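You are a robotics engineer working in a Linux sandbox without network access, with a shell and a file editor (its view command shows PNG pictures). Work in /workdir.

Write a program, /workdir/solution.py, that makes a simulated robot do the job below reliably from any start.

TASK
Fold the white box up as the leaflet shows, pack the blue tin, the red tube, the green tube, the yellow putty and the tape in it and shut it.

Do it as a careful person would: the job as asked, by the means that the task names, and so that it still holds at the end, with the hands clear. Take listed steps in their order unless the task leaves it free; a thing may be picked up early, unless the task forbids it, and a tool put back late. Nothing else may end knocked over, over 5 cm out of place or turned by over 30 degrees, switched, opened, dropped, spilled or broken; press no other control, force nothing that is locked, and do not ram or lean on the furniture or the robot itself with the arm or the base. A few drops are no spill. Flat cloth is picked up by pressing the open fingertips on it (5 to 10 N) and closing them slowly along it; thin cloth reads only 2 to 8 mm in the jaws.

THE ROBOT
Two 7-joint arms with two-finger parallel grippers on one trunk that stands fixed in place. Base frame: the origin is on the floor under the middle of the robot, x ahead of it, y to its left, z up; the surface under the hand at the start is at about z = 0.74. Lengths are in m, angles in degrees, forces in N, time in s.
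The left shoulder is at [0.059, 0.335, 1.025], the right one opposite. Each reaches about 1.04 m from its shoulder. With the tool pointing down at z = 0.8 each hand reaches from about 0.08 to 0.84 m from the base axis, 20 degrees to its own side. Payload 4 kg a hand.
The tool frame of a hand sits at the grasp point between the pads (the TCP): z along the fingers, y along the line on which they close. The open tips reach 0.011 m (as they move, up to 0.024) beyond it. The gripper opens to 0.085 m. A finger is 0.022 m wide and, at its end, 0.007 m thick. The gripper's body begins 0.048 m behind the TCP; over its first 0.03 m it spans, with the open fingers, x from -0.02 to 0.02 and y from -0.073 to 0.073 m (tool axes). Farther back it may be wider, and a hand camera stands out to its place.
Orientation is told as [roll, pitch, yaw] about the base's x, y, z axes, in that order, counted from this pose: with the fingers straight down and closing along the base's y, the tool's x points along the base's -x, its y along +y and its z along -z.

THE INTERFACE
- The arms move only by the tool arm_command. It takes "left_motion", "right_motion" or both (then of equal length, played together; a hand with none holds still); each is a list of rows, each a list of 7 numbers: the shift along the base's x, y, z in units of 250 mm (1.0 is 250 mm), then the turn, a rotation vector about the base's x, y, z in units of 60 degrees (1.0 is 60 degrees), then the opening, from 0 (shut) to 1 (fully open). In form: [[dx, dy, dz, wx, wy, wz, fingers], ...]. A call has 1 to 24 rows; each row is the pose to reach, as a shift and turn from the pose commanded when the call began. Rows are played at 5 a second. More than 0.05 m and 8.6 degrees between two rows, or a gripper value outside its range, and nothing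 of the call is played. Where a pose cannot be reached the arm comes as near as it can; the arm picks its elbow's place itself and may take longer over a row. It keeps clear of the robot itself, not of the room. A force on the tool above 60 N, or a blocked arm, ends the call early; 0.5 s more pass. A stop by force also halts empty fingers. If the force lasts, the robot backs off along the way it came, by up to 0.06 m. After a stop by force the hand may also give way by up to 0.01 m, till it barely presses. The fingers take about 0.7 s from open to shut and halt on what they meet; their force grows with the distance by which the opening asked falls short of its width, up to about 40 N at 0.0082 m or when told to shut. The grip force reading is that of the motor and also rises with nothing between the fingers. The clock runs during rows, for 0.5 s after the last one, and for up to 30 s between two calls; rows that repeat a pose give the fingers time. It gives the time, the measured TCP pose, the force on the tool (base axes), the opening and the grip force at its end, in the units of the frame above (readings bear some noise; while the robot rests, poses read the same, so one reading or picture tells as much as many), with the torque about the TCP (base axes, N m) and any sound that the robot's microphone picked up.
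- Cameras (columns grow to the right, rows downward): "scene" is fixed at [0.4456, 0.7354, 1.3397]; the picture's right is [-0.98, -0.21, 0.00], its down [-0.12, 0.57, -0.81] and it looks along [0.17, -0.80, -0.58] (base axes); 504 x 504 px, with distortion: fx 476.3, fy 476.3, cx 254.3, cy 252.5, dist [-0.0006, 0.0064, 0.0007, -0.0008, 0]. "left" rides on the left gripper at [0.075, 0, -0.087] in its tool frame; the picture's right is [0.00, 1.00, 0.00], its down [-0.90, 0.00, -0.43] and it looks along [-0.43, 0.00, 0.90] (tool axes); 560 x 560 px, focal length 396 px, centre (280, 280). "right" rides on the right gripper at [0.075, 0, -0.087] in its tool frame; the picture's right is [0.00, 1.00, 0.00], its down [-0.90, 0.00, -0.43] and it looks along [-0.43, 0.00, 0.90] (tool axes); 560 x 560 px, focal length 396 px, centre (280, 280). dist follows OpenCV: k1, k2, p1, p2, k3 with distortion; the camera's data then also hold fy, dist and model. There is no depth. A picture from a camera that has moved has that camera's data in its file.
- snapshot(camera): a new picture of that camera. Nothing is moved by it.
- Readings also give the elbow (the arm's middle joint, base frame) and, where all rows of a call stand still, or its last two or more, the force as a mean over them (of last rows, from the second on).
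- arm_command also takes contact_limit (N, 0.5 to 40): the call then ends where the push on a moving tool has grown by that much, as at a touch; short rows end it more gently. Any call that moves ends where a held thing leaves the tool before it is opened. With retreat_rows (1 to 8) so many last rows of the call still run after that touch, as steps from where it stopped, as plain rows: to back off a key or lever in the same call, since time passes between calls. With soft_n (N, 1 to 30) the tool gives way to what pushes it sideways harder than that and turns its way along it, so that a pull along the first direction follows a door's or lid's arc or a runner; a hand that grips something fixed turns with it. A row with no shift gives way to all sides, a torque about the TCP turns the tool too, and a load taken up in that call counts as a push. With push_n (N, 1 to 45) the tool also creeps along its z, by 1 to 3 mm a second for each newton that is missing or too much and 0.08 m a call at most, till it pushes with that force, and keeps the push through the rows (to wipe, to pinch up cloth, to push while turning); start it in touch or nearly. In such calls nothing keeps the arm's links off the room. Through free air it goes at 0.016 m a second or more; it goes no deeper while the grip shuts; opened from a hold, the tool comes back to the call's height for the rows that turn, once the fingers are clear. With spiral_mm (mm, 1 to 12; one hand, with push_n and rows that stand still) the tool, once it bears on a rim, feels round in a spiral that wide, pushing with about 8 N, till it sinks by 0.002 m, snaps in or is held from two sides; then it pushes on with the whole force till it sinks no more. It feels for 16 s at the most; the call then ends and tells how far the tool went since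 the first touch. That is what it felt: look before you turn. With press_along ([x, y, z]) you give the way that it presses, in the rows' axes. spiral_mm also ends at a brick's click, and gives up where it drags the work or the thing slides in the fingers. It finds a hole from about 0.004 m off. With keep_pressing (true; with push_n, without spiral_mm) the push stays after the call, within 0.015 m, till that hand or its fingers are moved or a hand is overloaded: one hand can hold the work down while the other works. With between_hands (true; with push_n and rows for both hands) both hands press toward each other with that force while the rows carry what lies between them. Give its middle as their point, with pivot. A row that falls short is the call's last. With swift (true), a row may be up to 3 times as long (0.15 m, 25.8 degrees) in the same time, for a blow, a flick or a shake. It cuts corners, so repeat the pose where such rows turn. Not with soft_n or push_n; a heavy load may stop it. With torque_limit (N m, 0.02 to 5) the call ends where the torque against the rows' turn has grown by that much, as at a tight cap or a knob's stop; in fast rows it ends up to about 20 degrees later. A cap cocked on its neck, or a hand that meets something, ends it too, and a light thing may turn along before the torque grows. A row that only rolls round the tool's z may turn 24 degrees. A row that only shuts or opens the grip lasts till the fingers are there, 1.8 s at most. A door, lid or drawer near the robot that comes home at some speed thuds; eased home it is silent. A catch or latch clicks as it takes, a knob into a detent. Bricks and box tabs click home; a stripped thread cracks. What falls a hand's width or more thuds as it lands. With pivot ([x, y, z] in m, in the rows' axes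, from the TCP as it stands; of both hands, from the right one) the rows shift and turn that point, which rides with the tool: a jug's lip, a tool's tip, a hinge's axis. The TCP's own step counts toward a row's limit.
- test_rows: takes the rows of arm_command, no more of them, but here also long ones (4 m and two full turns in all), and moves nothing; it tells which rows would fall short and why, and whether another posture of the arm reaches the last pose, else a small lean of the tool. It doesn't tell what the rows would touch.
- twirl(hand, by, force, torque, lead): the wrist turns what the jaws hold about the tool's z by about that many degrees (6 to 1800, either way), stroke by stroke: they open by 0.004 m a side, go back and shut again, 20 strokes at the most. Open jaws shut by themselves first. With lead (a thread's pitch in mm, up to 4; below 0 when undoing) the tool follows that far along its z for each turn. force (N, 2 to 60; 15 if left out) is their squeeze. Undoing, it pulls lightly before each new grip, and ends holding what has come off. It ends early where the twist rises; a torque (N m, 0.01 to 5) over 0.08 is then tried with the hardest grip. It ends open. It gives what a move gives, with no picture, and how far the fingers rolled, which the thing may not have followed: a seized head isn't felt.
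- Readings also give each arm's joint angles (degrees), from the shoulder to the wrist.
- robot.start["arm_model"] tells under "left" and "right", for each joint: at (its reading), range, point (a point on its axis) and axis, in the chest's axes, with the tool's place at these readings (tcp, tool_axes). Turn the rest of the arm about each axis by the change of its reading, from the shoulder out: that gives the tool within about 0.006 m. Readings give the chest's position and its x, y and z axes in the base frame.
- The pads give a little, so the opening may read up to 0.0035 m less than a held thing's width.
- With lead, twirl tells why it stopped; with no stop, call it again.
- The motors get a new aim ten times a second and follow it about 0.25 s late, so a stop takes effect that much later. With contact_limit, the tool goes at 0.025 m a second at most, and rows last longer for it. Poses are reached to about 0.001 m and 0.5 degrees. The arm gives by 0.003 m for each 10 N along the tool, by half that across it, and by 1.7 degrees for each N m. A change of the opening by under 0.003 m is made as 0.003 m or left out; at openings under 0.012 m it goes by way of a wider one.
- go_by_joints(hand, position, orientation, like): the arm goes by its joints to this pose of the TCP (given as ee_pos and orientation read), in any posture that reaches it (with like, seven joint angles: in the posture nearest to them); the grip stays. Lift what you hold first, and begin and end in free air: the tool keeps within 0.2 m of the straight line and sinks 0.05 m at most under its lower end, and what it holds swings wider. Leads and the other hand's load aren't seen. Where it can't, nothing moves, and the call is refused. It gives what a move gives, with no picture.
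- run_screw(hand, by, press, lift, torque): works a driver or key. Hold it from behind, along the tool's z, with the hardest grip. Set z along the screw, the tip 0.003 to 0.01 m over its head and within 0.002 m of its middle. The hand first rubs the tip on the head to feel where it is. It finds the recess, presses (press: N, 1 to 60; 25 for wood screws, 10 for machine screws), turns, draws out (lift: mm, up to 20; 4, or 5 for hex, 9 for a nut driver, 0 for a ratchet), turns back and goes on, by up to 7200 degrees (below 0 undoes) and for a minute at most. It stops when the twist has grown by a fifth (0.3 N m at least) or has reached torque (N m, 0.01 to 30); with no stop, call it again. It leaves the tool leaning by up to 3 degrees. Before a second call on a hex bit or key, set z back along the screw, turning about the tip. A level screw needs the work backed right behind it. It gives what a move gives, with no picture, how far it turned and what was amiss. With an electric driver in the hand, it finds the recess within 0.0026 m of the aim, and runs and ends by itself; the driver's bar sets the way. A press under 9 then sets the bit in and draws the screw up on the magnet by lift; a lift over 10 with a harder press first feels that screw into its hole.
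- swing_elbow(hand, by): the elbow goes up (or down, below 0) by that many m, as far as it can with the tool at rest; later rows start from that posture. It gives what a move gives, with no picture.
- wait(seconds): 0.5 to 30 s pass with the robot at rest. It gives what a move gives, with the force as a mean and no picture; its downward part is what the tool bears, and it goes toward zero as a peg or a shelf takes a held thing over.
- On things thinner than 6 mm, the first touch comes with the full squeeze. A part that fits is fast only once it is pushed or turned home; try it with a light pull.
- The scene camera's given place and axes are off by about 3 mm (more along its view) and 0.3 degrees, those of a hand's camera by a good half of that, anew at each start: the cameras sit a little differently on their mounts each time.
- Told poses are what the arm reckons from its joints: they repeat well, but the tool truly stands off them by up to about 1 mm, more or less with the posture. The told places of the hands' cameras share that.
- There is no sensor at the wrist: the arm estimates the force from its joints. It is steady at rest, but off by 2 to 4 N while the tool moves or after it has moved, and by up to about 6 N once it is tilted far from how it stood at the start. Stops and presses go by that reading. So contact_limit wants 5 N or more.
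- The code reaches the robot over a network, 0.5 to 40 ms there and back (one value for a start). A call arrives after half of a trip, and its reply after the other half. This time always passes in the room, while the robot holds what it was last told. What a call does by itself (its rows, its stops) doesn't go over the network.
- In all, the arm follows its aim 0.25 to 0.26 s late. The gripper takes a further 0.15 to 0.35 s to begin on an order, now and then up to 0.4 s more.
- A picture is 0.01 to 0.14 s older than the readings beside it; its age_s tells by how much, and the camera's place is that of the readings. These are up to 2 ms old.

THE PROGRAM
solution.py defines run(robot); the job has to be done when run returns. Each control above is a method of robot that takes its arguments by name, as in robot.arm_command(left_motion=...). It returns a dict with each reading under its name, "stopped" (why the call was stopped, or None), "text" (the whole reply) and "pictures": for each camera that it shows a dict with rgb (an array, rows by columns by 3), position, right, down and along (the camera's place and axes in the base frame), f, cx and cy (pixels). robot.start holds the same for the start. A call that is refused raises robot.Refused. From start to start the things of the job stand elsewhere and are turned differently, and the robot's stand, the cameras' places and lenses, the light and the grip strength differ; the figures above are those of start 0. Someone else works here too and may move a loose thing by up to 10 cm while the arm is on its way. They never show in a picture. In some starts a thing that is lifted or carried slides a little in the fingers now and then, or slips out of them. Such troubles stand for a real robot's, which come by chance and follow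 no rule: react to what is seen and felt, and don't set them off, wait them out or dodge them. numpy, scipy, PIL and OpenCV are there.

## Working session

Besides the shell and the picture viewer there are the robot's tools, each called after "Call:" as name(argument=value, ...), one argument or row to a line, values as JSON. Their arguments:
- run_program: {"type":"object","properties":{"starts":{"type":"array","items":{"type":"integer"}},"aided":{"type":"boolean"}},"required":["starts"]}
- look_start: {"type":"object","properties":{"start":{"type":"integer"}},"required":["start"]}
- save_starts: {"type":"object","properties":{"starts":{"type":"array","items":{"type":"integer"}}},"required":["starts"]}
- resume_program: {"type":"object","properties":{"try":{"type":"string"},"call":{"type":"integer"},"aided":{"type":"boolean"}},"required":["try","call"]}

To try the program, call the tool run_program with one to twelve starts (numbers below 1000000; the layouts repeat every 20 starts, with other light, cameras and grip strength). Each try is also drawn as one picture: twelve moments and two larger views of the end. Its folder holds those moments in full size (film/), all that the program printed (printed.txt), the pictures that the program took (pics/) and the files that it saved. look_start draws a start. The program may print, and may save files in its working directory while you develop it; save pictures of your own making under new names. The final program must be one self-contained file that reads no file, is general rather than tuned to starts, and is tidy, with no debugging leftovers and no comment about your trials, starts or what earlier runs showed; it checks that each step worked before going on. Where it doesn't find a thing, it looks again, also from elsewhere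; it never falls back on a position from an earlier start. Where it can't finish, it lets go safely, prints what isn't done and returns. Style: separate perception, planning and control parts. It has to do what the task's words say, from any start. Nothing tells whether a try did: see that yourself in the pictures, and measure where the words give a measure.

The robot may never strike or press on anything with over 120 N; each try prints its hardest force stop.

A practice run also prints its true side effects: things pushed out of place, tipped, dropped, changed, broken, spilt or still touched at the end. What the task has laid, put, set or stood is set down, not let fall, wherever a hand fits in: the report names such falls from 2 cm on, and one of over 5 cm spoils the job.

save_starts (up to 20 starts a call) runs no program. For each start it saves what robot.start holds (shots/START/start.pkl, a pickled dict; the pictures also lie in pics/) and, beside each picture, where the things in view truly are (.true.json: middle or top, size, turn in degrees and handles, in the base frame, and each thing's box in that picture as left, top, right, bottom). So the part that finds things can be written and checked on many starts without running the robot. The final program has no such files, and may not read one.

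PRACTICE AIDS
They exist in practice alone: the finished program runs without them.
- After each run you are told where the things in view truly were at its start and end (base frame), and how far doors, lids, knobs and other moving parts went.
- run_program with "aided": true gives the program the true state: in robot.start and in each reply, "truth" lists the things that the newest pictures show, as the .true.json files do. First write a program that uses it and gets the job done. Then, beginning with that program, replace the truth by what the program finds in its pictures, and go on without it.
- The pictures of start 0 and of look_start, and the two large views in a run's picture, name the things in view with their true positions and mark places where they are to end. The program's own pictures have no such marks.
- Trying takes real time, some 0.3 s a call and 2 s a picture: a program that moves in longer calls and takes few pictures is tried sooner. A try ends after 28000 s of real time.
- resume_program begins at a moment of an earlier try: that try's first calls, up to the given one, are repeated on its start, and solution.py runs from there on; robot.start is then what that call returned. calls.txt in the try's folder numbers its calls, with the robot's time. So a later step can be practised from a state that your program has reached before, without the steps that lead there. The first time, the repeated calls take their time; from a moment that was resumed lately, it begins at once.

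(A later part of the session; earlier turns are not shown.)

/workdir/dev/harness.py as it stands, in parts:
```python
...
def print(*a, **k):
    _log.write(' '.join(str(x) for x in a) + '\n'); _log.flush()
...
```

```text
truly, at the start (base frame, m): white box middle [0.611, -0.001, 0.741], turned 150.0 degrees; blue tin middle [0.67, 0.273, 0.749], turned -171.0 degrees; white box inside top [0.61, -0.003, 0.742], turned 150.0 degrees; red tube middle [0.517, 0.154, 0.748], turned 13.0 degrees; green tube middle [0.567, -0.352, 0.748], turned 19.0 degrees; yellow putty middle [0.67, -0.228, 0.748], turned 57.0 degrees; tape middle [0.77, -0.19, 0.749], turned -126.0 degrees; white box right front ear middle [0.571, 0.14, 0.741], turned to -0.0 degrees (shut 90.0, open 0.0); white box right side middle [0.52, 0.051, 0.741], turned to -0.0 degrees (shut 90.0, open 0.0); white box front wall middle [0.661, 0.085, 0.741], turned to -0.0 degrees (shut 90.0, open 0.0); white box wall top middle [0.675, 0.109, 0.741], turned to -0.0 degrees (shut 90.0, open 0.0); white box inner wall middle [0.688, 0.132, 0.741], turned to -0.0 degrees (shut 90.0, open 0.0); white box right back ear middle [0.47, -0.035, 0.741], turned to 0.0 degrees (shut 90.0, open 0.0); white box lid flap middle [0.468, -0.25, 0.741], turned to 0.0 degrees (shut 90.0, open 0.0); white box back wall middle [0.561, -0.088, 0.741], turned to -0.0 degrees (shut 90.0, open 0.0); white box lid middle [0.514, -0.171, 0.741], turned to 0.0 degrees (shut 90.0, open 0.0)
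truly, at the end (base frame, m): white box middle [0.51, 0.087, 0.741], turned -178.0 degrees; white box inside top [0.51, 0.085, 0.742], turned -178.0 degrees; white box wall top middle [0.508, 0.16, 0.79], turned to 83.2 degrees (shut 90.0, open 0.0); white box lid middle [0.511, 0.08, 0.791], turned to 91.5 degrees (shut 90.0, open 0.0); white box lid flap middle [0.508, 0.152, 0.772], turned to 88.1 degrees (shut 90.0, open 0.0); white box inner wall middle [0.508, 0.156, 0.767], turned to 95.9 degrees (shut 90.0, open 0.0); white box front wall middle [0.508, 0.163, 0.766], turned to 89.4 degrees (shut 90.0, open 0.0); white box back wall middle [0.513, 0.01, 0.766], turned to 87.6 degrees (shut 90.0, open 0.0); white box left back ear middle [0.568, 0.016, 0.766], turned to 89.4 degrees (shut 90.0, open 0.0); white box left front ear middle [0.56, 0.161, 0.766], turned to 89.6 degrees (shut 90.0, open 0.0); white box left lid wing middle [0.588, 0.087, 0.772], turned to 87.8 degrees (shut 90.0, open 0.0); white box right lid wing middle [0.433, 0.081, 0.772], turned to 89.8 degrees (shut 90.0, open 0.0); white box left side middle [0.592, 0.09, 0.766], turned to 89.5 degrees (shut 90.0, open 0.0); white box right side middle [0.429, 0.084, 0.766], turned to 89.1 degrees (shut 90.0, open 0.0); frame thumb nut middle [0.598, 0.43, 0.746], turned -90.0 degrees; frame thumb nut middle [0.652, 0.43, 0.746], turned -90.0 degrees
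truly, parts that move: white box right front ear turns from 90 (shut) to 0 (open) degrees: -0 at the start, -14.6 to 142.8 on the way, 89.6 at the end; white box right side turns from 90 (shut) to 0 (open) degrees: -0 at the start, -0 to 142.8 on the way, 89.1 at the end; white box front wall turns from 90 (shut) to 0 (open) degrees: -0 at the start, -1.8 to 90.8 on the way, 89.4 at the end; white box wall top turns from 90 (shut) to 0 (open) degrees: -0 at the start, -3.3 to 86.5 on the way, 83.2 at the end; white box inner wall turns from 90 (shut) to 0 (open) degrees: -0 at the start, -0 to 123 on the way, 95.9 at the end; white box right back ear turns from 90 (shut) to 0 (open) degrees: 0 at the start, -14.6 to 151.5 on the way, 89.4 at the end; white box lid flap turns from 90 (shut) to 0 (open) degrees: 0 at the start, 0 to 108.8 on the way, 88.1 at the end; white box back wall turns from 90 (shut) to 0 (open) degrees: -0 at the start, -1.8 to 90.5 on the way, 87.6 at the end
The box is folded, packed and shut.

start 413: the program ran to its end; ended at 1156 s after 628 calls; force stops 0; side effects: none; picture: runs/076_start413/film.png
truly, at the start (base frame, m): white box middle [0.551, 0.04, 0.741], turned -177.0 degrees; blue tin middle [0.665, 0.322, 0.749], turned -44.0 degrees; white box inside top [0.551, 0.039, 0.742], turned -177.0 degrees; red tube middle [0.529, 0.265, 0.748], turned -1.0 degrees; green tube middle [0.476, -0.318, 0.748], turned -4.0 degrees; yellow putty middle [0.703, -0.338, 0.748], turned -33.0 degrees; tape middle [0.599, -0.453, 0.749], turned 1.0 degrees; white box front wall middle [0.546, 0.14, 0.741], turned to -0.0 degrees (shut 90.0, open 0.0); white box wall top middle [0.544, 0.167, 0.741], turned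 to -0.0 degrees (shut 90.0, open 0.0); white box inner wall middle [0.543, 0.194, 0.741], turned to -0.0 degrees (shut 90.0, open 0.0); white box right front ear middle [0.44, 0.136, 0.741], turned to -0.0 degrees (shut 90.0, open 0.0); white box right side middle [0.446, 0.035, 0.741], turned to -0.0 degrees (shut 90.0, open 0.0); white box left front ear middle [0.651, 0.148, 0.741], turned to -0.0 degrees (shut 90.0, open 0.0); white box left side middle [0.657, 0.046, 0.741], turned to -0.0 degrees (shut 90.0, open 0.0); white box back wall middle [0.557, -0.06, 0.741], turned to -0.0 degrees (shut 90.0, open 0.0); white box lid flap middle [0.567, -0.246, 0.741], turned to 0.0 degrees (shut 90.0, open 0.0)
truly, at the end (base frame, m): white box middle [0.51, 0.087, 0.741], turned -179.0 degrees; white box inside top [0.51, 0.085, 0.742], turned -179.0 degrees; white box wall top middle [0.509, 0.16, 0.79], turned to 85.9 degrees (shut 90.0, open 0.0); white box lid middle [0.51, 0.08, 0.788], turned to 93.9 degrees (shut 90.0, open 0.0); white box inner wall middle [0.509, 0.156, 0.766], turned to 93.2 degrees (shut 90.0, open 0.0); white box back wall middle [0.511, 0.01, 0.766], turned to 87.5 degrees (shut 90.0, open 0.0); white box front wall middle [0.509, 0.163, 0.766], turned to 89.4 degrees (shut 90.0, open 0.0); white box lid flap middle [0.509, 0.152, 0.766], turned to 85.9 degrees (shut 90.0, open 0.0); white box left back ear middle [0.566, 0.014, 0.766], turned to 89.4 degrees (shut 90.0, open 0.0); white box left front ear middle [0.561, 0.16, 0.766], turned to 89.6 degrees (shut 90.0, open 0.0); white box left lid wing middle [0.588, 0.084, 0.769], turned to 87.8 degrees (shut 90.0, open 0.0); white box left side middle [0.591, 0.088, 0.766], turned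 to 89.5 degrees (shut 90.0, open 0.0); white box right lid wing middle [0.432, 0.082, 0.769], turned to 89.4 degrees (shut 90.0, open 0.0); white box right side middle [0.428, 0.086, 0.766], turned to 89.4 degrees (shut 90.0, open 0.0); frame thumb nut middle [0.598, 0.43, 0.746], turned -90.0 degrees; cream window mount middle [0.503, 0.493, 0.755], turned -90.0 degrees
truly, parts that move: white box front wall turns from 90 (shut) to 0 (open) degrees: -0 at the start, -1.9 to 90.7 on the way, 89.4 at the end; white box wall top turns from 90 (shut) to 0 (open) degrees: -0 at the start, -3.1 to 89.7 on the way, 85.9 at the end; white box inner wall turns from 90 (shut) to 0 (open) degrees: -0 at the start, -0 to 122.8 on the way, 93.2 at the end; white box right front ear turns from 90 (shut) to 0 (open) degrees: -0 at the start, -12.4 to 144.5 on the way, 89.6 at the end; white box right side turns from 90 (shut) to 0 (open) degrees: -0 at the start, -0 to 141.8 on the way, 89.4 at the end; white box left front ear turns from 90 (shut) to 0 (open) degrees: -0 at the start, -14.4 to 139.2 on the way, 89.6 at the end; white box left side turns from 90 (shut) to 0 (open) degrees: -0 at the start, -0 to 142.8 on the way, 89.5 at the end; white box back wall turns from 90 (shut) to 0 (open) degrees: -0 at the start, -1.8 to 90.5 on the way, 87.5 at the end
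The box is folded, packed and shut.

start 415: the program ran to its end; ended at 1209 s after 666 calls; force stops 0; side effects: none; picture: runs/076_start415/film.png
truly, at the start (base frame, m): white box middle [0.675, 0.008, 0.741], turned 143.0 degrees; blue tin middle [0.672, 0.226, 0.749], turned 132.0 degrees; white box inside top [0.674, 0.007, 0.742], turned 143.0 degrees; red tube middle [0.556, 0.215, 0.748], turned -19.0 degrees; green tube middle [0.544, -0.317, 0.748], turned 8.0 degrees; yellow putty middle [0.646, -0.399, 0.748], turned -97.0 degrees; tape middle [0.739, -0.225, 0.749], turned -85.0 degrees; white box lid flap middle [0.502, -0.22, 0.741], turned to 0.0 degrees (shut 90.0, open 0.0); white box lid middle [0.557, -0.148, 0.741], turned to 0.0 degrees (shut 90.0, open 0.0); white box left lid wing middle [0.632, -0.208, 0.741], turned to 0.0 degrees (shut 90.0, open 0.0); white box right lid wing middle [0.478, -0.092, 0.741], turned to 0.0 degrees (shut 90.0, open 0.0); white box back wall middle [0.615, -0.072, 0.741], turned to -0.0 degrees (shut 90.0, open 0.0); white box left back ear middle [0.699, -0.135, 0.741], turned to 0.0 degrees (shut 90.0, open 0.0); white box right back ear middle [0.531, -0.008, 0.741], turned to 0.0 degrees (shut 90.0, open 0.0); white box right side middle [0.591, 0.072, 0.741], turned to -0.0 degrees (shut 90.0, open 0.0); white box right front ear middle [0.652, 0.153, 0.741], turned to -0.0 degrees (shut 90.0, open 0.0)
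truly, at the end (base frame, m): white box middle [0.511, 0.086, 0.741], turned -178.0 degrees; white box inside top [0.511, 0.085, 0.742], turned -178.0 degrees; white box wall top middle [0.509, 0.159, 0.79], turned to 86.6 degrees (shut 90.0, open 0.0); white box lid middle [0.511, 0.08, 0.791], turned to 91.6 degrees (shut 90.0, open 0.0); white box lid flap middle [0.509, 0.152, 0.772], turned to 88.0 degrees (shut 90.0, open 0.0); white box inner wall middle [0.509, 0.156, 0.766], turned to 92.6 degrees (shut 90.0, open 0.0); white box front wall middle [0.509, 0.162, 0.766], turned to 89.4 degrees (shut 90.0, open 0.0); white box back wall middle [0.513, 0.01, 0.766], turned to 87.5 degrees (shut 90.0, open 0.0); white box left back ear middle [0.568, 0.015, 0.766], turned to 89.4 degrees (shut 90.0, open 0.0); white box left front ear middle [0.562, 0.161, 0.766], turned to 89.6 degrees (shut 90.0, open 0.0); white box left lid wing middle [0.589, 0.086, 0.772], turned to 87.7 degrees (shut 90.0, open 0.0); white box right lid wing middle [0.434, 0.082, 0.772], turned to 88.9 degrees (shut 90.0, open 0.0); white box left side middle [0.593, 0.089, 0.766], turned to 89.2 degrees (shut 90.0, open 0.0); white box right side middle [0.43, 0.084, 0.766], turned to 89.1 degrees (shut 90.0, open 0.0); frame thumb nut middle [0.598, 0.38, 0.746], turned -90.0 degrees; frame thumb nut middle [0.652, 0.38, 0.746], turned -90.0 degrees
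truly, parts that move: white box lid flap turns from 90 (shut) to 0 (open) degrees: 0 at the start, 0 to 107.8 on the way, 88 at the end; white box lid turns from 90 (shut) to 0 (open) degrees: 0 at the start, -0.7 to 91.6 on the way, 91.6 at the end; white box left lid wing turns from 90 (shut) to 0 (open) degrees: 0 at the start, 0 to 143.9 on the way, 87.7 at the end; white box right lid wing turns from 90 (shut) to 0 (open) degrees: 0 at the start, 0 to 149.2 on the way, 88.9 at the end; white box back wall turns from 90 (shut) to 0 (open) degrees: -0 at the start, -1.7 to 90.5 on the way, 87.5 at the end; white box left back ear turns from 90 (shut) to 0 (open) degrees: 0 at the start, -13.2 to 152.3 on the way, 89.4 at the end; white box right back ear turns from 90 (shut) to 0 (open) degrees: 0 at the start, -12.1 to 153.6 on the way, 89.4 at the end; white box right side turns from 90 (shut) to 0 (open) degrees: -0 at the start, -0 to 141.7 on the way, 89.1 at the end
The box is folded, packed and shut.

start 418: the program ran to its end; ended at 1247 s after 693 calls; force stops 0; side effects: none; picture: runs/076_start418/film.png
truly, at the start (base frame, m): white box middle [0.58, 0.115, 0.741], turned 166.0 degrees; blue tin middle [0.678, 0.314, 0.749], turned 13.0 degrees; white box inside top [0.579, 0.113, 0.742], turned 166.0 degrees; red tube middle [0.561, 0.33, 0.748], turned -36.0 degrees; green tube middle [0.515, -0.257, 0.748], turned 25.0 degrees; yellow putty middle [0.643, -0.217, 0.748], turned -23.0 degrees; tape middle [0.742, -0.082, 0.749], turned -68.0 degrees; white box lid flap middle [0.511, -0.164, 0.741], turned to 0.0 degrees (shut 90.0, open 0.0); white box right front ear middle [0.502, 0.239, 0.741], turned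 to -0.0 degrees (shut 90.0, open 0.0); white box lid middle [0.533, -0.075, 0.741], turned to 0.0 degrees (shut 90.0, open 0.0); white box inner wall middle [0.616, 0.264, 0.741], turned to -0.0 degrees (shut 90.0, open 0.0); white box wall top middle [0.61, 0.238, 0.741], turned to -0.0 degrees (shut 90.0, open 0.0); white box front wall middle [0.603, 0.212, 0.741], turned to -0.0 degrees (shut 90.0, open 0.0); white box left lid wing middle [0.625, -0.101, 0.741], turned to 0.0 degrees (shut 90.0, open 0.0); white box right lid wing middle [0.439, -0.055, 0.741], turned to 0.0 degrees (shut 90.0, open 0.0); white box right side middle [0.477, 0.14, 0.741], turned to -0.0 degrees (shut 90.0, open 0.0)
truly, at the end (base frame, m): white box middle [0.51, 0.088, 0.741], turned -179.0 degrees; white box inside top [0.51, 0.086, 0.742], turned -179.0 degrees; white box wall top middle [0.508, 0.161, 0.79], turned to 84.3 degrees (shut 90.0, open 0.0); white box lid middle [0.51, 0.081, 0.788], turned to 94.2 degrees (shut 90.0, open 0.0); white box inner wall middle [0.508, 0.157, 0.766], turned to 94.8 degrees (shut 90.0, open 0.0); white box front wall middle [0.508, 0.163, 0.766], turned to 89.4 degrees (shut 90.0, open 0.0); white box back wall middle [0.512, 0.011, 0.766], turned to 87.5 degrees (shut 90.0, open 0.0); white box lid flap middle [0.508, 0.153, 0.765], turned to 85.6 degrees (shut 90.0, open 0.0); white box left back ear middle [0.567, 0.016, 0.766], turned to 89.4 degrees (shut 90.0, open 0.0); white box left front ear middle [0.56, 0.162, 0.766], turned to 89.6 degrees (shut 90.0, open 0.0); white box left lid wing middle [0.588, 0.086, 0.769], turned to 87.8 degrees (shut 90.0, open 0.0); white box left side middle [0.591, 0.09, 0.766], turned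 to 89.5 degrees (shut 90.0, open 0.0); white box right lid wing middle [0.432, 0.082, 0.769], turned to 88.6 degrees (shut 90.0, open 0.0); white box right side middle [0.429, 0.086, 0.766], turned to 89.4 degrees (shut 90.0, open 0.0); frame thumb nut middle [0.598, 0.48, 0.746], turned -90.0 degrees; frame thumb nut middle [0.652, 0.48, 0.746], turned -90.0 degrees
truly, parts that move: white box lid flap turns from 90 (shut) to 0 (open) degrees: 0 at the start, 0 to 110.2 on the way, 85.6 at the end; white box right front ear turns from 90 (shut) to 0 (open) degrees: -0 at the start, -13.1 to 143.8 on the way, 89.6 at the end; white box lid turns from 90 (shut) to 0 (open) degrees: 0 at the start, -0.9 to 94.2 on the way, 94.2 at the end; white box inner wall turns from 90 (shut) to 0 (open) degrees: -0 at the start, -0 to 123.1 on the way, 94.8 at the end; white box wall top turns from 90 (shut) to 0 (open) degrees: -0 at the start, -3.9 to 88.9 on the way, 84.3 at the end; white box front wall turns from 90 (shut) to 0 (open) degrees: -0 at the start, -2.4 to 90.7 on the way, 89.4 at the end; white box left lid wing turns from 90 (shut) to 0 (open) degrees: 0 at the start, 0 to 145.6 on the way, 87.8 at the end; white box right lid wing turns from 90 (shut) to 0 (open) degrees: 0 at the start, 0 to 148.7 on the way, 88.6 at the end
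The box is folded, packed and shut.

start 420: the program ran to its end; ended at 1113 s after 603 calls; force stops 0; side effects: none; picture: runs/076_start420/film.png
truly, at the start (base frame, m): white box middle [0.667, 0.048, 0.741], turned 143.0 degrees; blue tin middle [0.655, 0.324, 0.749], turned -92.0 degrees; white box inside top [0.666, 0.047, 0.742], turned 143.0 degrees; red tube middle [0.53, 0.303, 0.748], turned -18.0 degrees; green tube middle [0.503, -0.265, 0.748], turned -8.0 degrees; yellow putty middle [0.624, -0.333, 0.748], turned -124.0 degrees; tape middle [0.665, -0.253, 0.749], turned 2.0 degrees; white box lid flap middle [0.493, -0.18, 0.741], turned to 0.0 degrees (shut 90.0, open 0.0); white box right lid wing middle [0.47, -0.052, 0.741], turned to 0.0 degrees (shut 90.0, open 0.0); white box lid middle [0.548, -0.108, 0.741], turned to 0.0 degrees (shut 90.0, open 0.0); white box right back ear middle [0.523, 0.033, 0.741], turned to 0.0 degrees (shut 90.0, open 0.0); white box right side middle [0.583, 0.112, 0.741], turned to -0.0 degrees (shut 90.0, open 0.0); white box left lid wing middle [0.623, -0.168, 0.741], turned to 0.0 degrees (shut 90.0, open 0.0); white box right front ear middle [0.645, 0.193, 0.741], turned to -0.0 degrees (shut 90.0, open 0.0); white box back wall middle [0.606, -0.032, 0.741], turned to -0.0 degrees (shut 90.0, open 0.0); white box left back ear middle [0.69, -0.095, 0.741], turned to 0.0 degrees (shut 90.0, open 0.0)
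truly, at the end (base frame, m): white box middle [0.511, 0.088, 0.741], turned -178.0 degrees; white box inside top [0.511, 0.086, 0.742], turned -178.0 degrees; white box wall top middle [0.509, 0.161, 0.79], turned to 87.2 degrees (shut 90.0, open 0.0); white box lid middle [0.511, 0.081, 0.789], turned to 92.7 degrees (shut 90.0, open 0.0); white box lid flap middle [0.509, 0.153, 0.769], turned to 87.0 degrees (shut 90.0, open 0.0); white box front wall middle [0.508, 0.163, 0.766], turned to 89.4 degrees (shut 90.0, open 0.0); white box inner wall middle [0.509, 0.157, 0.766], turned to 91.9 degrees (shut 90.0, open 0.0); white box back wall middle [0.513, 0.011, 0.766], turned to 87.5 degrees (shut 90.0, open 0.0); white box left back ear middle [0.567, 0.016, 0.765], turned to 89.4 degrees (shut 90.0, open 0.0); white box left front ear middle [0.561, 0.162, 0.765], turned to 89.6 degrees (shut 90.0, open 0.0); white box left lid wing middle [0.589, 0.087, 0.771], turned to 88.1 degrees (shut 90.0, open 0.0); white box right lid wing middle [0.433, 0.082, 0.771], turned to 88.7 degrees (shut 90.0, open 0.0); white box left side middle [0.592, 0.09, 0.766], turned to 89.8 degrees (shut 90.0, open 0.0); white box right side middle [0.429, 0.085, 0.766], turned to 89.2 degrees (shut 90.0, open 0.0); frame thumb nut middle [0.598, 0.43, 0.746], turned -90.0 degrees; frame thumb nut middle [0.652, 0.43, 0.746], turned -90.0 degrees
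truly, parts that move: white box lid flap turns from 90 (shut) to 0 (open) degrees: 0 at the start, 0 to 107 on the way, 87 at the end; white box right lid wing turns from 90 (shut) to 0 (open) degrees: 0 at the start, 0 to 149 on the way, 88.7 at the end; white box lid turns from 90 (shut) to 0 (open) degrees: 0 at the start, -0.9 to 92.7 on the way, 92.7 at the end; white box right back ear turns from 90 (shut) to 0 (open) degrees: 0 at the start, -14.2 to 152.3 on the way, 89.5 at the end; white box right side turns from 90 (shut) to 0 (open) degrees: -0 at the start, -0 to 142.7 on the way, 89.2 at the end; white box left lid wing turns from 90 (shut) to 0 (open) degrees: 0 at the start, 0 to 148 on the way, 88.1 at the end; white box right front ear turns from 90 (shut) to 0 (open) degrees: -0 at the start, -14.3 to 142.8 on the way, 89.6 at the end; white box back wall turns from 90 (shut) to 0 (open) degrees: -0 at the start, -1.6 to 90.5 on the way, 87.5 at the end
The box is folded, packed and shut.

start 426: the program ran to its end; ended at 1186 s after 650 calls; force stops 0; side effects: none; picture: runs/076_start426/film.png
truly, at the start (base frame, m): white box middle [0.415, 0.098, 0.741], turned -170.0 degrees; blue tin middle [0.665, 0.039, 0.749], turned -12.0 degrees; white box inside top [0.415, 0.097, 0.742], turned -170.0 degrees; red tube middle [0.377, 0.305, 0.748], turned -10.0 degrees; green tube middle [0.412, -0.294, 0.748], turned 7.0 degrees; yellow putty middle [0.747, -0.279, 0.748], turned -171.0 degrees; tape middle [0.633, -0.128, 0.749], turned -149.0 degrees; easel upright middle [0.477, -0.415, 0.748], turned -90.0 degrees; white box lid flap middle [0.465, -0.184, 0.741], turned to 0.0 degrees (shut 90.0, open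 0.0); top clamp middle [0.647, -0.445, 0.749], turned -90.0 degrees; easel upright middle [0.477, -0.467, 0.748], turned -90.0 degrees; white box left front ear middle [0.501, 0.217, 0.741], turned to -0.0 degrees (shut 90.0, open 0.0); easel mast middle [0.5, -0.52, 0.745], turned -90.0 degrees; white box front wall middle [0.398, 0.197, 0.741], turned to -0.0 degrees (shut 90.0, open 0.0); white box wall top middle [0.393, 0.223, 0.741], turned to -0.0 degrees (shut 90.0, open 0.0); white box left side middle [0.519, 0.117, 0.741], turned to -0.0 degrees (shut 90.0, open 0.0)
truly, at the end (base frame, m): white box middle [0.409, 0.089, 0.741], turned -178.0 degrees; white box inside top [0.409, 0.087, 0.742], turned -178.0 degrees; white box wall top middle [0.407, 0.162, 0.79], turned to 87.0 degrees (shut 90.0, open 0.0); white box lid middle [0.409, 0.082, 0.79], turned to 92.2 degrees (shut 90.0, open 0.0); white box lid flap middle [0.407, 0.154, 0.771], turned to 87.4 degrees (shut 90.0, open 0.0); white box front wall middle [0.407, 0.164, 0.766], turned to 89.4 degrees (shut 90.0, open 0.0); white box inner wall middle [0.407, 0.158, 0.766], turned to 92.1 degrees (shut 90.0, open 0.0); white box back wall middle [0.412, 0.012, 0.766], turned to 87.4 degrees (shut 90.0, open 0.0); white box left back ear middle [0.466, 0.017, 0.766], turned to 89.4 degrees (shut 90.0, open 0.0); white box left front ear middle [0.459, 0.163, 0.766], turned to 89.6 degrees (shut 90.0, open 0.0); white box left lid wing middle [0.487, 0.088, 0.772], turned to 87.7 degrees (shut 90.0, open 0.0); white box right lid wing middle [0.332, 0.083, 0.771], turned to 88.6 degrees (shut 90.0, open 0.0); white box left side middle [0.491, 0.091, 0.766], turned to 89.2 degrees (shut 90.0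, open 0.0); white box right side middle [0.328, 0.086, 0.766], turned to 89.1 degrees (shut 90.0, open 0.0)
truly, parts that move: white box lid flap turns from 90 (shut) to 0 (open) degrees: 0 at the start, 0 to 110 on the way, 87.4 at the end; white box left front ear turns from 90 (shut) to 0 (open) degrees: -0 at the start, -13.1 to 140.7 on the way, 89.6 at the end; white box front wall turns from 90 (shut) to 0 (open) degrees: -0 at the start, -1.9 to 90.7 on the way, 89.4 at the end; white box wall top turns from 90 (shut) to 0 (open) degrees: -0 at the start, -3.4 to 90.5 on the way, 87 at the end; white box left side turns from 90 (shut) to 0 (open) degrees: -0 at the start, -0 to 142.2 on the way, 89.2 at the end; white box left lid wing turns from 90 (shut) to 0 (open) degrees: 0 at the start, 0 to 144 on the way, 87.7 at the end; white box lid turns from 90 (shut) to 0 (open) degrees: 0 at the start, -0.8 to 92.2 on the way, 92.2 at the end; white box inner wall turns from 90 (shut) to 0 (open) degrees: -0 at the start, -0 to 122.7 on the way, 92.1 at the end
The box is folded, packed and shut.
```

```bash
cd /workdir && python3 - <<'E'
import glob, cv2, numpy as np
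d='runs/076_start406'
L=[l.split() for l in open(d+'/calls.txt')]
pt=0;out=[]
for l in L:
    t=float(l[1])
    if int(l[0])>=540: out.append('%s:%s%.1f'%(l[0],{'arm_command':'a','swing_elbow':'e','wait':'w','snapshot':'S','go_by_joints':'JOINTS'}.get(l[3],l[3]),t-pt))
    pt=t
print(' '.join(out))
fs=sorted(glob.glob(d+'/pics/*.png'),key=lambda f:int(f.split('/')[-1].split('_')[0]))[-12:]
ims=[]
for f in fs:
    im=cv2.imread(f).astype(np.float32); im=cv2.resize(np.clip(im*(170/np.percentile(im,75)),0,255).astype(np.uint8),(380,380))
    cv2.putText(im,f.split('/')[-1][:-4],(5,20),0,.6,(0,0,255),2); ims.append(im)
cv2.imwrite('tmp/m.png',np.vstack([np.hstack(ims[i:i+4]) for i in range(0,12,4)]))
E
sed -n '/^def against/,/^def on_flap/p' src/3*.py; grep -n "def on_flap" -A12 src/3*.py
```

```text
540:a1.0 541:S0.1 542:a1.2 543:a1.7 544:a1.7 545:a1.8 546:a4.9 547:a1.7 548:a2.0 549:a1.7 550:a0.9 551:S0.0 552:a1.0 553:a2.7 554:e0.8 555:e1.6 556:w1.0 557:S0.0 558:S0.0 559:a4.1 560:e0.8 561:a1.7 562:e0.8 563:S0.0 564:a3.5 565:e0.8 566:S0.0 567:a3.6 568:e1.0 569:S0.0 570:a9.0 571:a4.6 572:e0.8 573:e0.8 574:a1.6 575:a1.5 576:a5.1 577:a5.2 578:a4.3 579:a3.9 580:a0.9 581:a2.7 582:a1.3 583:a1.1 584:a1.1 585:a1.5 586:a1.3 587:a1.6 588:a0.9 589:a0.7 590:a1.1 591:a1.3 592:a3.1 593:e0.8 594:e0.8 595:w1.0 596:S0.0 597:S0.0 598:a4.6 599:e1.3 600:e0.8 601:a1.5 602:a1.5 603:a5.1 604:a5.1 605:a5.0 606:a3.9 607:a0.9 608:a2.7 609:a1.3 610:a1.1 611:a1.1 612:a1.5 613:a1.3 614:a1.1 615:a0.9 616:a0.7 617:a1.6 618:a1.3 619:a2.9 620:e0.8 621:e1.2 622:w1.0 623:S0.0 624:S0.0 625:a4.4 626:e1.4 627:e0.8 628:a1.6 629:a1.7 630:a5.1 631:a5.1 632:a4.9 633:a3.9 634:a0.9 635:a2.7 636:a1.3 637:a1.1 638:a1.1 639:a1.5 640:a1.3 641:a1.1 642:a0.9 643:a0.7 644:a1.6 645:a1.3 646:a2.9 647:e0.8 648:e1.2 649:w1.0 650:S0.0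 651:S0.0 652:a2.2
def against(box, name, u, v, hand):
    """The hand's pose with its fingers against the panel's outer face, their tips over (u, v)."""
    rotation, _ = box.frame(name)
    along, inward = rotation @ [*PANELS[name].outward, 0.0], rotation @ UP
    spot = box.point(u, v, name)
    points = finger_points(hand)
    on_panel = points @ along <= ((box.outline(name) - spot) @ along).max()
    return hand.at(spot - inward * ((points[on_panel] @ inward).max() + CARD / 2))


def behind_lid(box, back, lid, reach, lean):
    """The shut fingers against the lid's outer face, so far from its hinge."""
    hand = box.pose(0, 0, 0, -180, (0, lean))
    return against(box.folded({'back wall': back, 'lid': lid}), 'lid', 0, 124.3 + reach, hand)


def astride_hinge(box, lid, opening=62.0):
    """The open hand with one pad behind the back wall and the other fingertip on the lid."""
    slope = heading(90 - lid)
    drop = 13.0
    reach = np.sqrt(opening ** 2 - (drop * slope[0]) ** 2) - drop * slope[1]
    lean = np.degrees(np.arctan2(drop + reach * slope[1], reach * slope[0]))
    behind = box.folded({'back wall': 90}).point(0, 124.3 - drop + CARD / 2, 'back wall') + box.way(0, CARD / 2)
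    return pad_at(box.pose(0, 0, 0, -180, (0, lean), opening), box.way(0, 1), behind)


def on_flap(box, lid, flap, reach):
130:def on_flap(box, lid, flap, reach):
131-    """The shut fingers with their leading edge on the flap's outer face."""
132-    box = box.folded({'back wall': 90, 'lid': lid, 'flap': flap})
133-    hand = box.pose(0, 0, 0, 270, (0, -22))
134-    leading = hand.axes[:, 0] * np.sign(hand.axes[:, 0] @ box.way(0, 1)) * 11.0
135-    return hand.at(box.point(0, 266.6 + reach, 'flap') - box.frame('flap')[0] @ UP * CARD / 2 - leading)
136-
137-
138-def between(stations, size=8.0):
139-    """The rows of a table with rows put in between, so that no value jumps by more than size."""
140-    rows = [np.array(stations[0], float)]
141-    for station in stations[1:]:
142-        count = int(np.ceil(np.abs(station - rows[-1]).max() / size))
```

View /workdir/tmp/m.png

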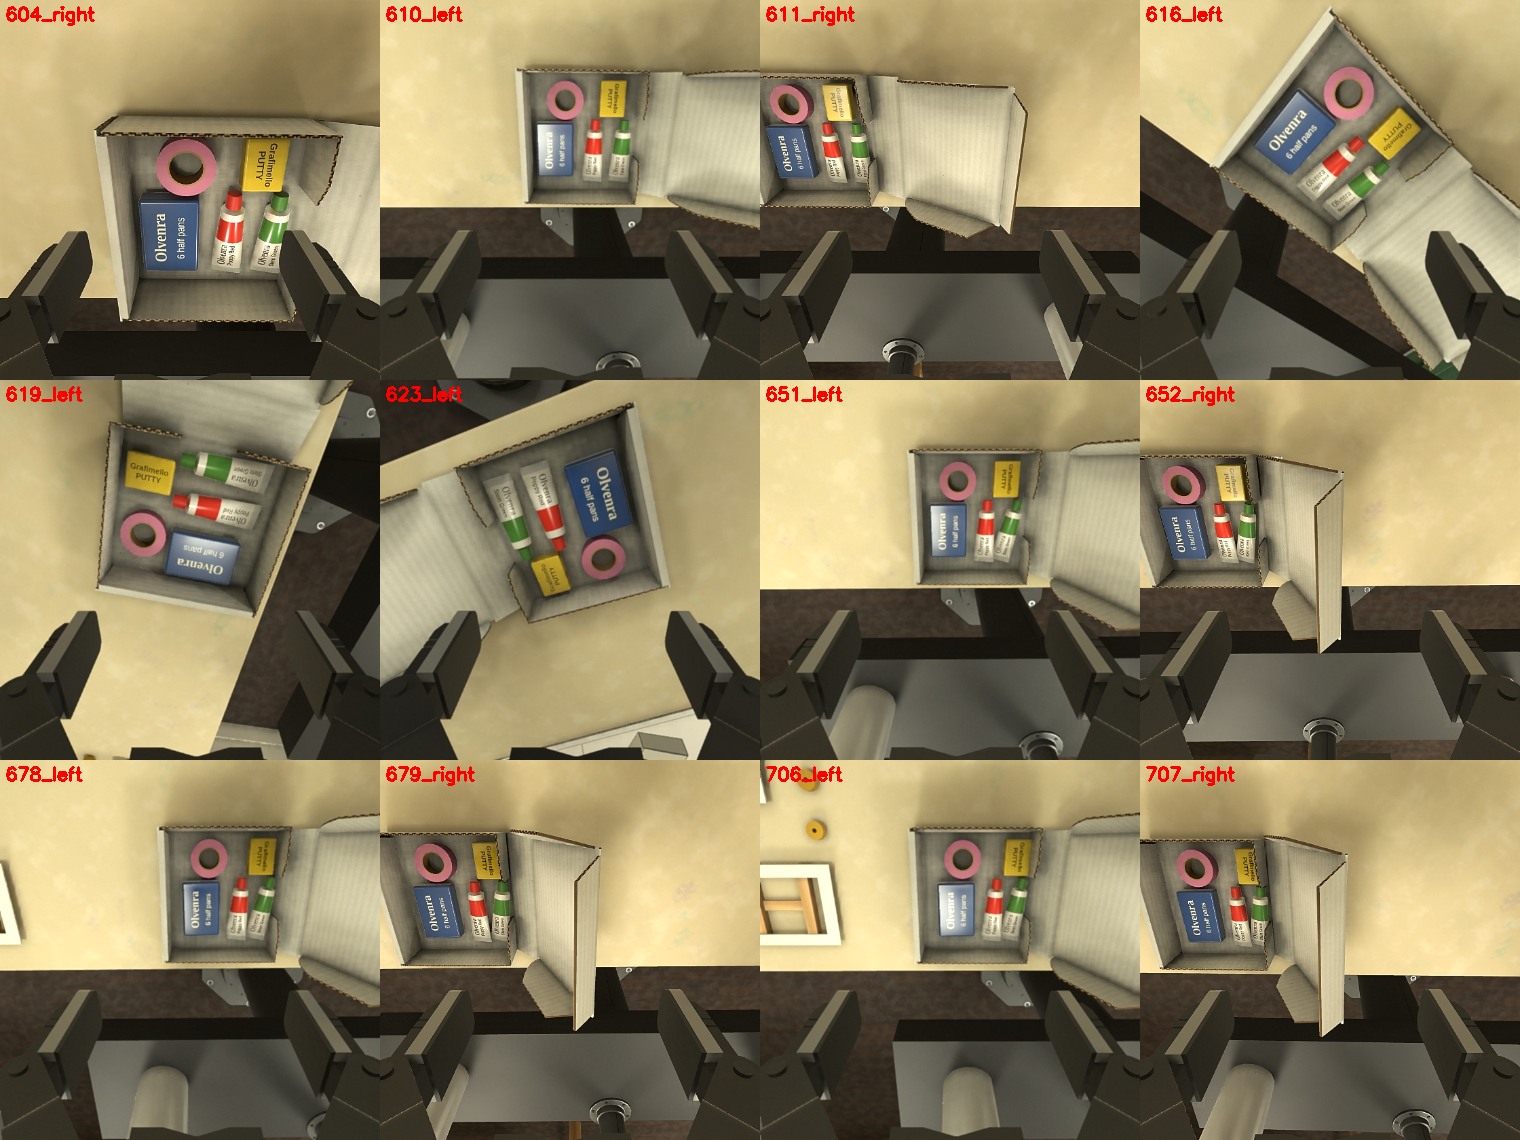

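```bash
cd /workdir && cat > solution.py <<'E'
def run(robot):
    print(robot.start['text'][:900])
    for c in ('left', 'right', 'scene'):
        r = robot.snapshot(camera=c)
        for t in r.get('truth', []):
            if 'now' in t and c == 'scene' or t['name'] == 'white box': print(t['name'], t.get('now'), t['centre'])
E
```

```text
(no output)
```

Call:
resume_program(
  try="076_start406",
  call=577,
  aided=true,
)

```text
start 406: the program ran to its end; ended at 1076 s after 3 calls; force stops 0; side effects: kit box front is still touched; kit box lid is still touched; picture: runs/077_start406/film.png
truly, at the start (base frame, m): white box middle [0.415, 0.098, 0.741], turned -170.0 degrees; blue tin middle [0.665, 0.039, 0.749], turned -12.0 degrees; white box inside top [0.415, 0.097, 0.742], turned -170.0 degrees; red tube middle [0.377, 0.305, 0.748], turned -10.0 degrees; green tube middle [0.412, -0.294, 0.748], turned 7.0 degrees; yellow putty middle [0.747, -0.279, 0.748], turned -171.0 degrees; tape middle [0.633, -0.128, 0.749], turned -149.0 degrees; white box left front ear middle [0.501, 0.217, 0.741], turned to -0.0 degrees (shut 90.0, open 0.0); white box left side middle [0.519, 0.117, 0.741], turned to -0.0 degrees (shut 90.0, open 0.0); white box lid flap middle [0.465, -0.184, 0.741], turned to 0.0 degrees (shut 90.0, open 0.0); white box front wall middle [0.398, 0.197, 0.741], turned to -0.0 degrees (shut 90.0, open 0.0); white box wall top middle [0.393, 0.223, 0.741], turned to -0.0 degrees (shut 90.0, open 0.0); white box inner wall middle [0.388, 0.25, 0.741], turned to -0.0 degrees (shut 90.0, open 0.0); easel upright middle [0.477, -0.415, 0.748], turned -90.0 degrees; white box lid middle [0.449, -0.094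, 0.741], turned to 0.0 degrees (shut 90.0, open 0.0); white box left back ear middle [0.536, 0.019, 0.741], turned to 0.0 degrees (shut 90.0, open 0.0)
truly, at the end (base frame, m): white box middle [0.41, 0.085, 0.741], turned 180.0 degrees; white box lid middle [0.41, 0.056, 0.844], turned to 39.4 degrees (shut 90.0, open 0.0); white box wall top middle [0.411, 0.157, 0.79], turned to 86.2 degrees (shut 90.0, open 0.0); white box front wall middle [0.411, 0.16, 0.766], turned to 90.5 degrees (shut 90.0, open 0.0); white box right lid wing middle [0.333, 0.073, 0.835], turned to 89.3 degrees (shut 90.0, open 0.0); white box left lid wing middle [0.489, 0.072, 0.835], turned to 84.4 degrees (shut 90.0, open 0.0); white box lid flap middle [0.411, 0.122, 0.897], turned to 54.1 degrees (shut 90.0, open 0.0); white box back wall middle [0.41, 0.01, 0.765], turned to 90.8 degrees (shut 90.0, open 0.0); white box left back ear middle [0.465, 0.016, 0.765], turned to 98.3 degrees (shut 90.0, open 0.0); white box right back ear middle [0.355, 0.014, 0.766], turned to 93.9 degrees (shut 90.0, open 0.0); white box left side middle [0.491, 0.085, 0.766], turned to 90.7 degrees (shut 90.0, open 0.0); white box right side middle [0.329, 0.086, 0.766], turned to 89.1 degrees (shut 90.0, open 0.0); frame thumb nut middle [0.606, 0.53, 0.746], turned -90.0 degrees; cream window mount middle [0.403, 0.593, 0.755], turned -90.0 degrees; sheet rest middle [0.403, 0.593, 0.747], turned -90.0 degrees; frame thumb nut middle [0.66, 0.53, 0.746], turned -90.0 degrees
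truly, parts that move: white box left front ear turns from 90 (shut) to 0 (open) degrees: -0 at the start, -13.4 to 140.9 on the way, 90.1 at the end; white box left side turns from 90 (shut) to 0 (open) degrees: -0 at the start, -0 to 142.3 on the way, 90.7 at the end; white box lid flap turns from 90 (shut) to 0 (open) degrees: 0 at the start, 0 to 108.4 on the way, 54.1 at the end; white box front wall turns from 90 (shut) to 0 (open) degrees: -0 at the start, -1.8 to 90.8 on the way, 90.5 at the end; white box wall top turns from 90 (shut) to 0 (open) degrees: -0 at the start, -3.2 to 90.5 on the way, 86.2 at the end; white box inner wall turns from 90 (shut) to 0 (open) degrees: -0 at the start, -0 to 122.9 on the way, 92.9 at the end; white box lid turns from 90 (shut) to 0 (open) degrees: 0 at the start, -1.1 to 39.4 on the way, 39.4 at the end; white box left back ear turns from 90 (shut) to 0 (open) degrees: 0 at the start, -13.4 to 151.8 on the way, 98.3 at the end
clock: 1076.2
left_ee_pos: [0.4108, 0.1844, 0.7899]
left_orientation: [0.0, -34.6, -90.2]
left_contact_force: [0.2, 2.4, -1.7]
left_torque: [0.03, -0.19, -0.13]
left_width: 0.0
left_grasp_force: 17.1
left_joint angles: [2.6, 40.1, 10.5, 125.0, -68.8, 44.8, -21.1]
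left_elbow: [0.3318, 0.3229, 1.3459]
right_ee_pos: [0.4109, 0.0375, 0.8579]
right_orientation: [-26.6, 0.4, 179.6]
right_contact_force: [-5.1, -18.3, 37.0]
right_torque: [-0.02, 0.44, 0.26]
right_width: 0.0
right_grasp_force: 21.8
right_joint angles: [35.3, 31.9, 3.1, 110.0, -48.7, 31.9, 7.5]
right_elbow: [0.2451, -0.206, 1.3821]
right joints allow a turn about the tool's z of: [200.0, -270.0]
chest position: [-0.0005, -0.0004, 1.0249]
chest axes: [[1.0, 0.0, 0.0006], [0.0, 1.0, 0.0004], [-0.0006, -0.0004, 1.0]]
white box None [0.41, 0.085, 0.741]
white box None [0.41, 0.085, 0.741]
white box None [0.41, 0.085, 0.741]
white box lid 39.4 [0.41, 0.056, 0.844]
white box wall top 86.2 [0.411, 0.157, 0.79]
white box front wall 90.5 [0.411, 0.16, 0.766]
white box right lid wing 89.3 [0.333, 0.073, 0.835]
white box left lid wing 84.4 [0.489, 0.072, 0.835]
white box lid flap 54.1 [0.411, 0.122, 0.897]
white box back wall 90.8 [0.41, 0.01, 0.765]
white box left back ear 98.3 [0.465, 0.016, 0.765]
white box right back ear 93.9 [0.355, 0.014, 0.766]
white box left side 90.7 [0.491, 0.085, 0.766]
white box right side 89.1 [0.329, 0.086, 0.766]
```

```bash
cd /workdir && cp tmp/final_072.py solution.py; python3 - <<'E'
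import cv2, glob, numpy as np
fs=sorted(glob.glob('/workdir/runs/077_start406/pics/*.png'))[-3:]
ims=[cv2.imread(f) for f in fs]
ims[2]=ims[2][130:330,130:330]
cv2.imwrite('/workdir/tmp/m.png',np.hstack([cv2.resize(i,(560,560),interpolation=cv2.INTER_CUBIC) for i in ims]))
E
grep -n "^PANELS" -B22 -A32 src/1*.py | cut -c1-140; grep -n "def fold_path" -A32 src/3*.py; grep -n "def outside" -A10 src/3*.py; grep -h "wing" runs/07[0]*/log.txt | head -0; for f in runs/070*/log.txt runs/075*/log.txt; do sed -n '/== fold_lid_flaps/,/== pack/p' $f | grep "look true" | sed 's/.*\] //' ; done
```

```text
111-        'base': Panel('', (0, 0), (0, 0), _strip(-75.7, 75.8, 81.2)),
112-        'front wall': Panel('base', (0, -75.7), (0, -1), _strip(-75.7, -124.1, 82.0)),
113-        'wall top': Panel('front wall', (0, -124.1), (0, -1), _strip(-124.1, -130.0, 80.0)),
114-        'inner wall': Panel('wall top', (0, -130.0), (0, -1), _strip(-130.0, -178.0, 78.5, 76.0)),
115-        'back wall': Panel('base', (0, 75.8), (0, 1), _strip(75.8, 124.3, 82.0)),
116-        'lid': Panel('back wall', (0, 124.3), (0, 1), _strip(124.3, 266.6, 77.1)),
117-        'flap': Panel('lid', (0, 266.6), (0, 1), _strip(266.6, 307.0, 71.0, 61.0)),
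118-    }
119-    for name, s in (('near', 1), ('far', -1)):
120-        def sided(points):
121-            return [(s * u, v) for u, v in points]
122-        panels[name + ' side'] = Panel('base', (s * 81.2, 0), (s, 0), sided(
123-            [(81.2, -72.7), (130, -72.7), (130, 72.7), (81.2, 72.7)]))
124-        panels[name + ' front ear'] = Panel(name + ' side', (s * 106, -72.7), (0, -1), sided(
125-            [(83.5, -72.7), (128, -72.7), (128, -113.7), (118, -132.7), (83.5, -132.7)]))
126-        panels[name + ' back ear'] = Panel(name + ' side', (s * 106, 72.7), (0, 1), sided(
127-            [(83.5, 72.7), (128, 72.7), (128, 108), (118, 127), (83.5, 127)]))
128-        panels[name + ' wing'] = Panel('lid', (s * 77.1, 195), (s, 0), sided(
129-            [(77.1, 130), (89, 134), (102, 146), (112, 161), (118, 174), (118, 244), (77.1, 259.5)]))
130-    return panels
131-
132-
133:PANELS = _panels()
134-
135-
136-class Box:
137-    """Where the box lies and how far each of its creases is folded."""
138-
139-    def __init__(self, x, y, yaw, folds=None):
140-        self.x, self.y, self.yaw = x, y, yaw
141-        self.folds = {name: 0.0 for name in PANELS if name != 'base'} | (folds or {})
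142-        self._frames = {'base': (turn(UP, yaw), np.array([x, y, CARD / 2]))}
143-
144-    def folded(self, folds):
145-        return Box(self.x, self.y, self.yaw, self.folds | folds)
146-
147-    def frame(self, name='base'):
148-        """Rotation and shift that take a panel's flat (u, v, 0) to its place in the room."""
149-        if name not in self._frames:
150-            panel = PANELS[name]
151-            rotation, shift = self.frame(panel.parent)
152-            hinge = np.array([*panel.hinge, 0.0])
153-            fold = turn([panel.outward[1], -panel.outward[0], 0.0], self.folds[name])
154-            self._frames[name] = rotation @ fold, shift + rotation @ (hinge - fold @ hinge)
155-        return self._frames[name]
156-
157-    def point(self, u, v, name='base'):
158-        rotation, shift = self.frame(name)
159-        return rotation @ [u, v, 0.0] + shift
160-
161-    def outline(self, name):
162-        rotation, shift = self.frame(name)
163-        return np.array(PANELS[name].outline) @ rotation[:, :2].T + shift
164-
165-    def footprint(self, names=PANELS):
5:def fold_path(box, name, place, hand, depth, first, last, floor=1.5, end=None, scoop=False):
6-    """Poses in which the fingers push a panel round its crease, from one angle to another.
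7-
8-    place is a point (u, v) on the crease, and end the outermost panel that goes along.  The
9-    fingers' leading corner runs depth inside the free edge; while that edge is low they
10-    rise from the floor with it.  With scoop, the pad of the outer finger does the pushing.
11-    """
12-    panel = PANELS[name]
13-    rotation, _ = box.frame(panel.parent)
14-    hinge, outward, onward = box.point(*place, panel.parent), rotation @ [*panel.outward, 0.0], rotation @ UP
15-    plane = np.array([outward, onward])
16-    edge = max((box.outline(end or name) - hinge) @ plane.T, key=np.linalg.norm)
17-    length = np.linalg.norm(edge)
18-    points = finger_points(hand)
19-    if scoop:
20-        points = points[points @ hand.axes[:, 1] * (hand.axes[:, 1] @ outward) > 0]
21-    tips = points[points @ hand.axes[:, 2] > -tip_setback(hand.opening) - 0.1]
22-    lying = onward[2] > 0.5
23-    corner = (tips[np.argmin(tips @ outward)] if lying else tips.mean(axis=0)) @ plane.T @ plane
24-    poses = []
25-    for angle in steps(first, last, 350 / length):
26-        cos, sin = heading(angle)
27-        along, ahead = outward * cos + onward * sin, onward * cos - outward * sin
28-        on_panel = (points - corner) @ along <= depth - 2
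29-        lead = ((points - corner) @ ahead)[on_panel].max() + CARD / 2
30-        tip = hinge + along * (length - depth) - ahead * lead - corner
31-        risen = 0.7 * max(length * sin - edge[1], 0.0) if lying and floor > 0 and angle < 60 else 0.0
32-        low = floor + risen - tip[2] - points[:, 2].min()
33-        poses.append(hand.at(tip + hand.axes[:, 2] * max(low, 0.0) / hand.axes[2, 2]))
34-    return poses
35-
36-
37-def outside(box, name, pose):
37:def outside(box, name, pose):
38-    """The pose moved away from the panel, so that the fingers can sink past its edge."""
39-    panel = PANELS[name]
40-    rotation, _ = box.frame(panel.parent)
41-    away, margin = (-rotation @ UP, 16.0) if name.endswith('ear') else (rotation @ [*panel.outward, 0.0], 8.0)
42-    away = unit(away * [1, 1, 0])
43-    overlap = (box.outline(name) @ away).max() - ((finger_points(pose) + pose.tip) @ away).min()
44-    return pose.shifted(away * max(overlap + margin, 0.0))
45-
46-
47-def tip_path(box, name, grip, hand, angles):
BACK~32 FLAP=54 NW=89 FW=87 t=890
BACK~32 FLAP=55 NW=90 FW=87 t=909
BACK~32 FLAP=56 NW=89 FW=86 t=910
BACK~31 FLAP=54 NW=87 FW=86 t=933
BACK~32 FLAP=54 NW=88 FW=84 t=946
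BACK~32 FLAP=55 NW=88 FW=86 t=888
BACK~32 FLAP=54 NW=86 FW=86 t=1066
BACK~27(32) FLAP=54(48) NW=88 FW=87 t=898
BACK~31 FLAP=56 NW=90 FW=87 t=901
BACK~32 FLAP=54 NW=89 FW=86 t=936
BACK~32 FLAP=55 NW=88 FW=87 t=882
BACK~32 FLAP=55 NW=88 FW=86 t=1006
BACK~32 FLAP=53 NW=88 FW=86 t=944
BACK~32 FLAP=55 NW=89 FW=87 t=928
BACK~32 FLAP=55 NW=88 FW=85 t=915
BACK~32 FLAP=54 NW=88 FW=87 t=996
```

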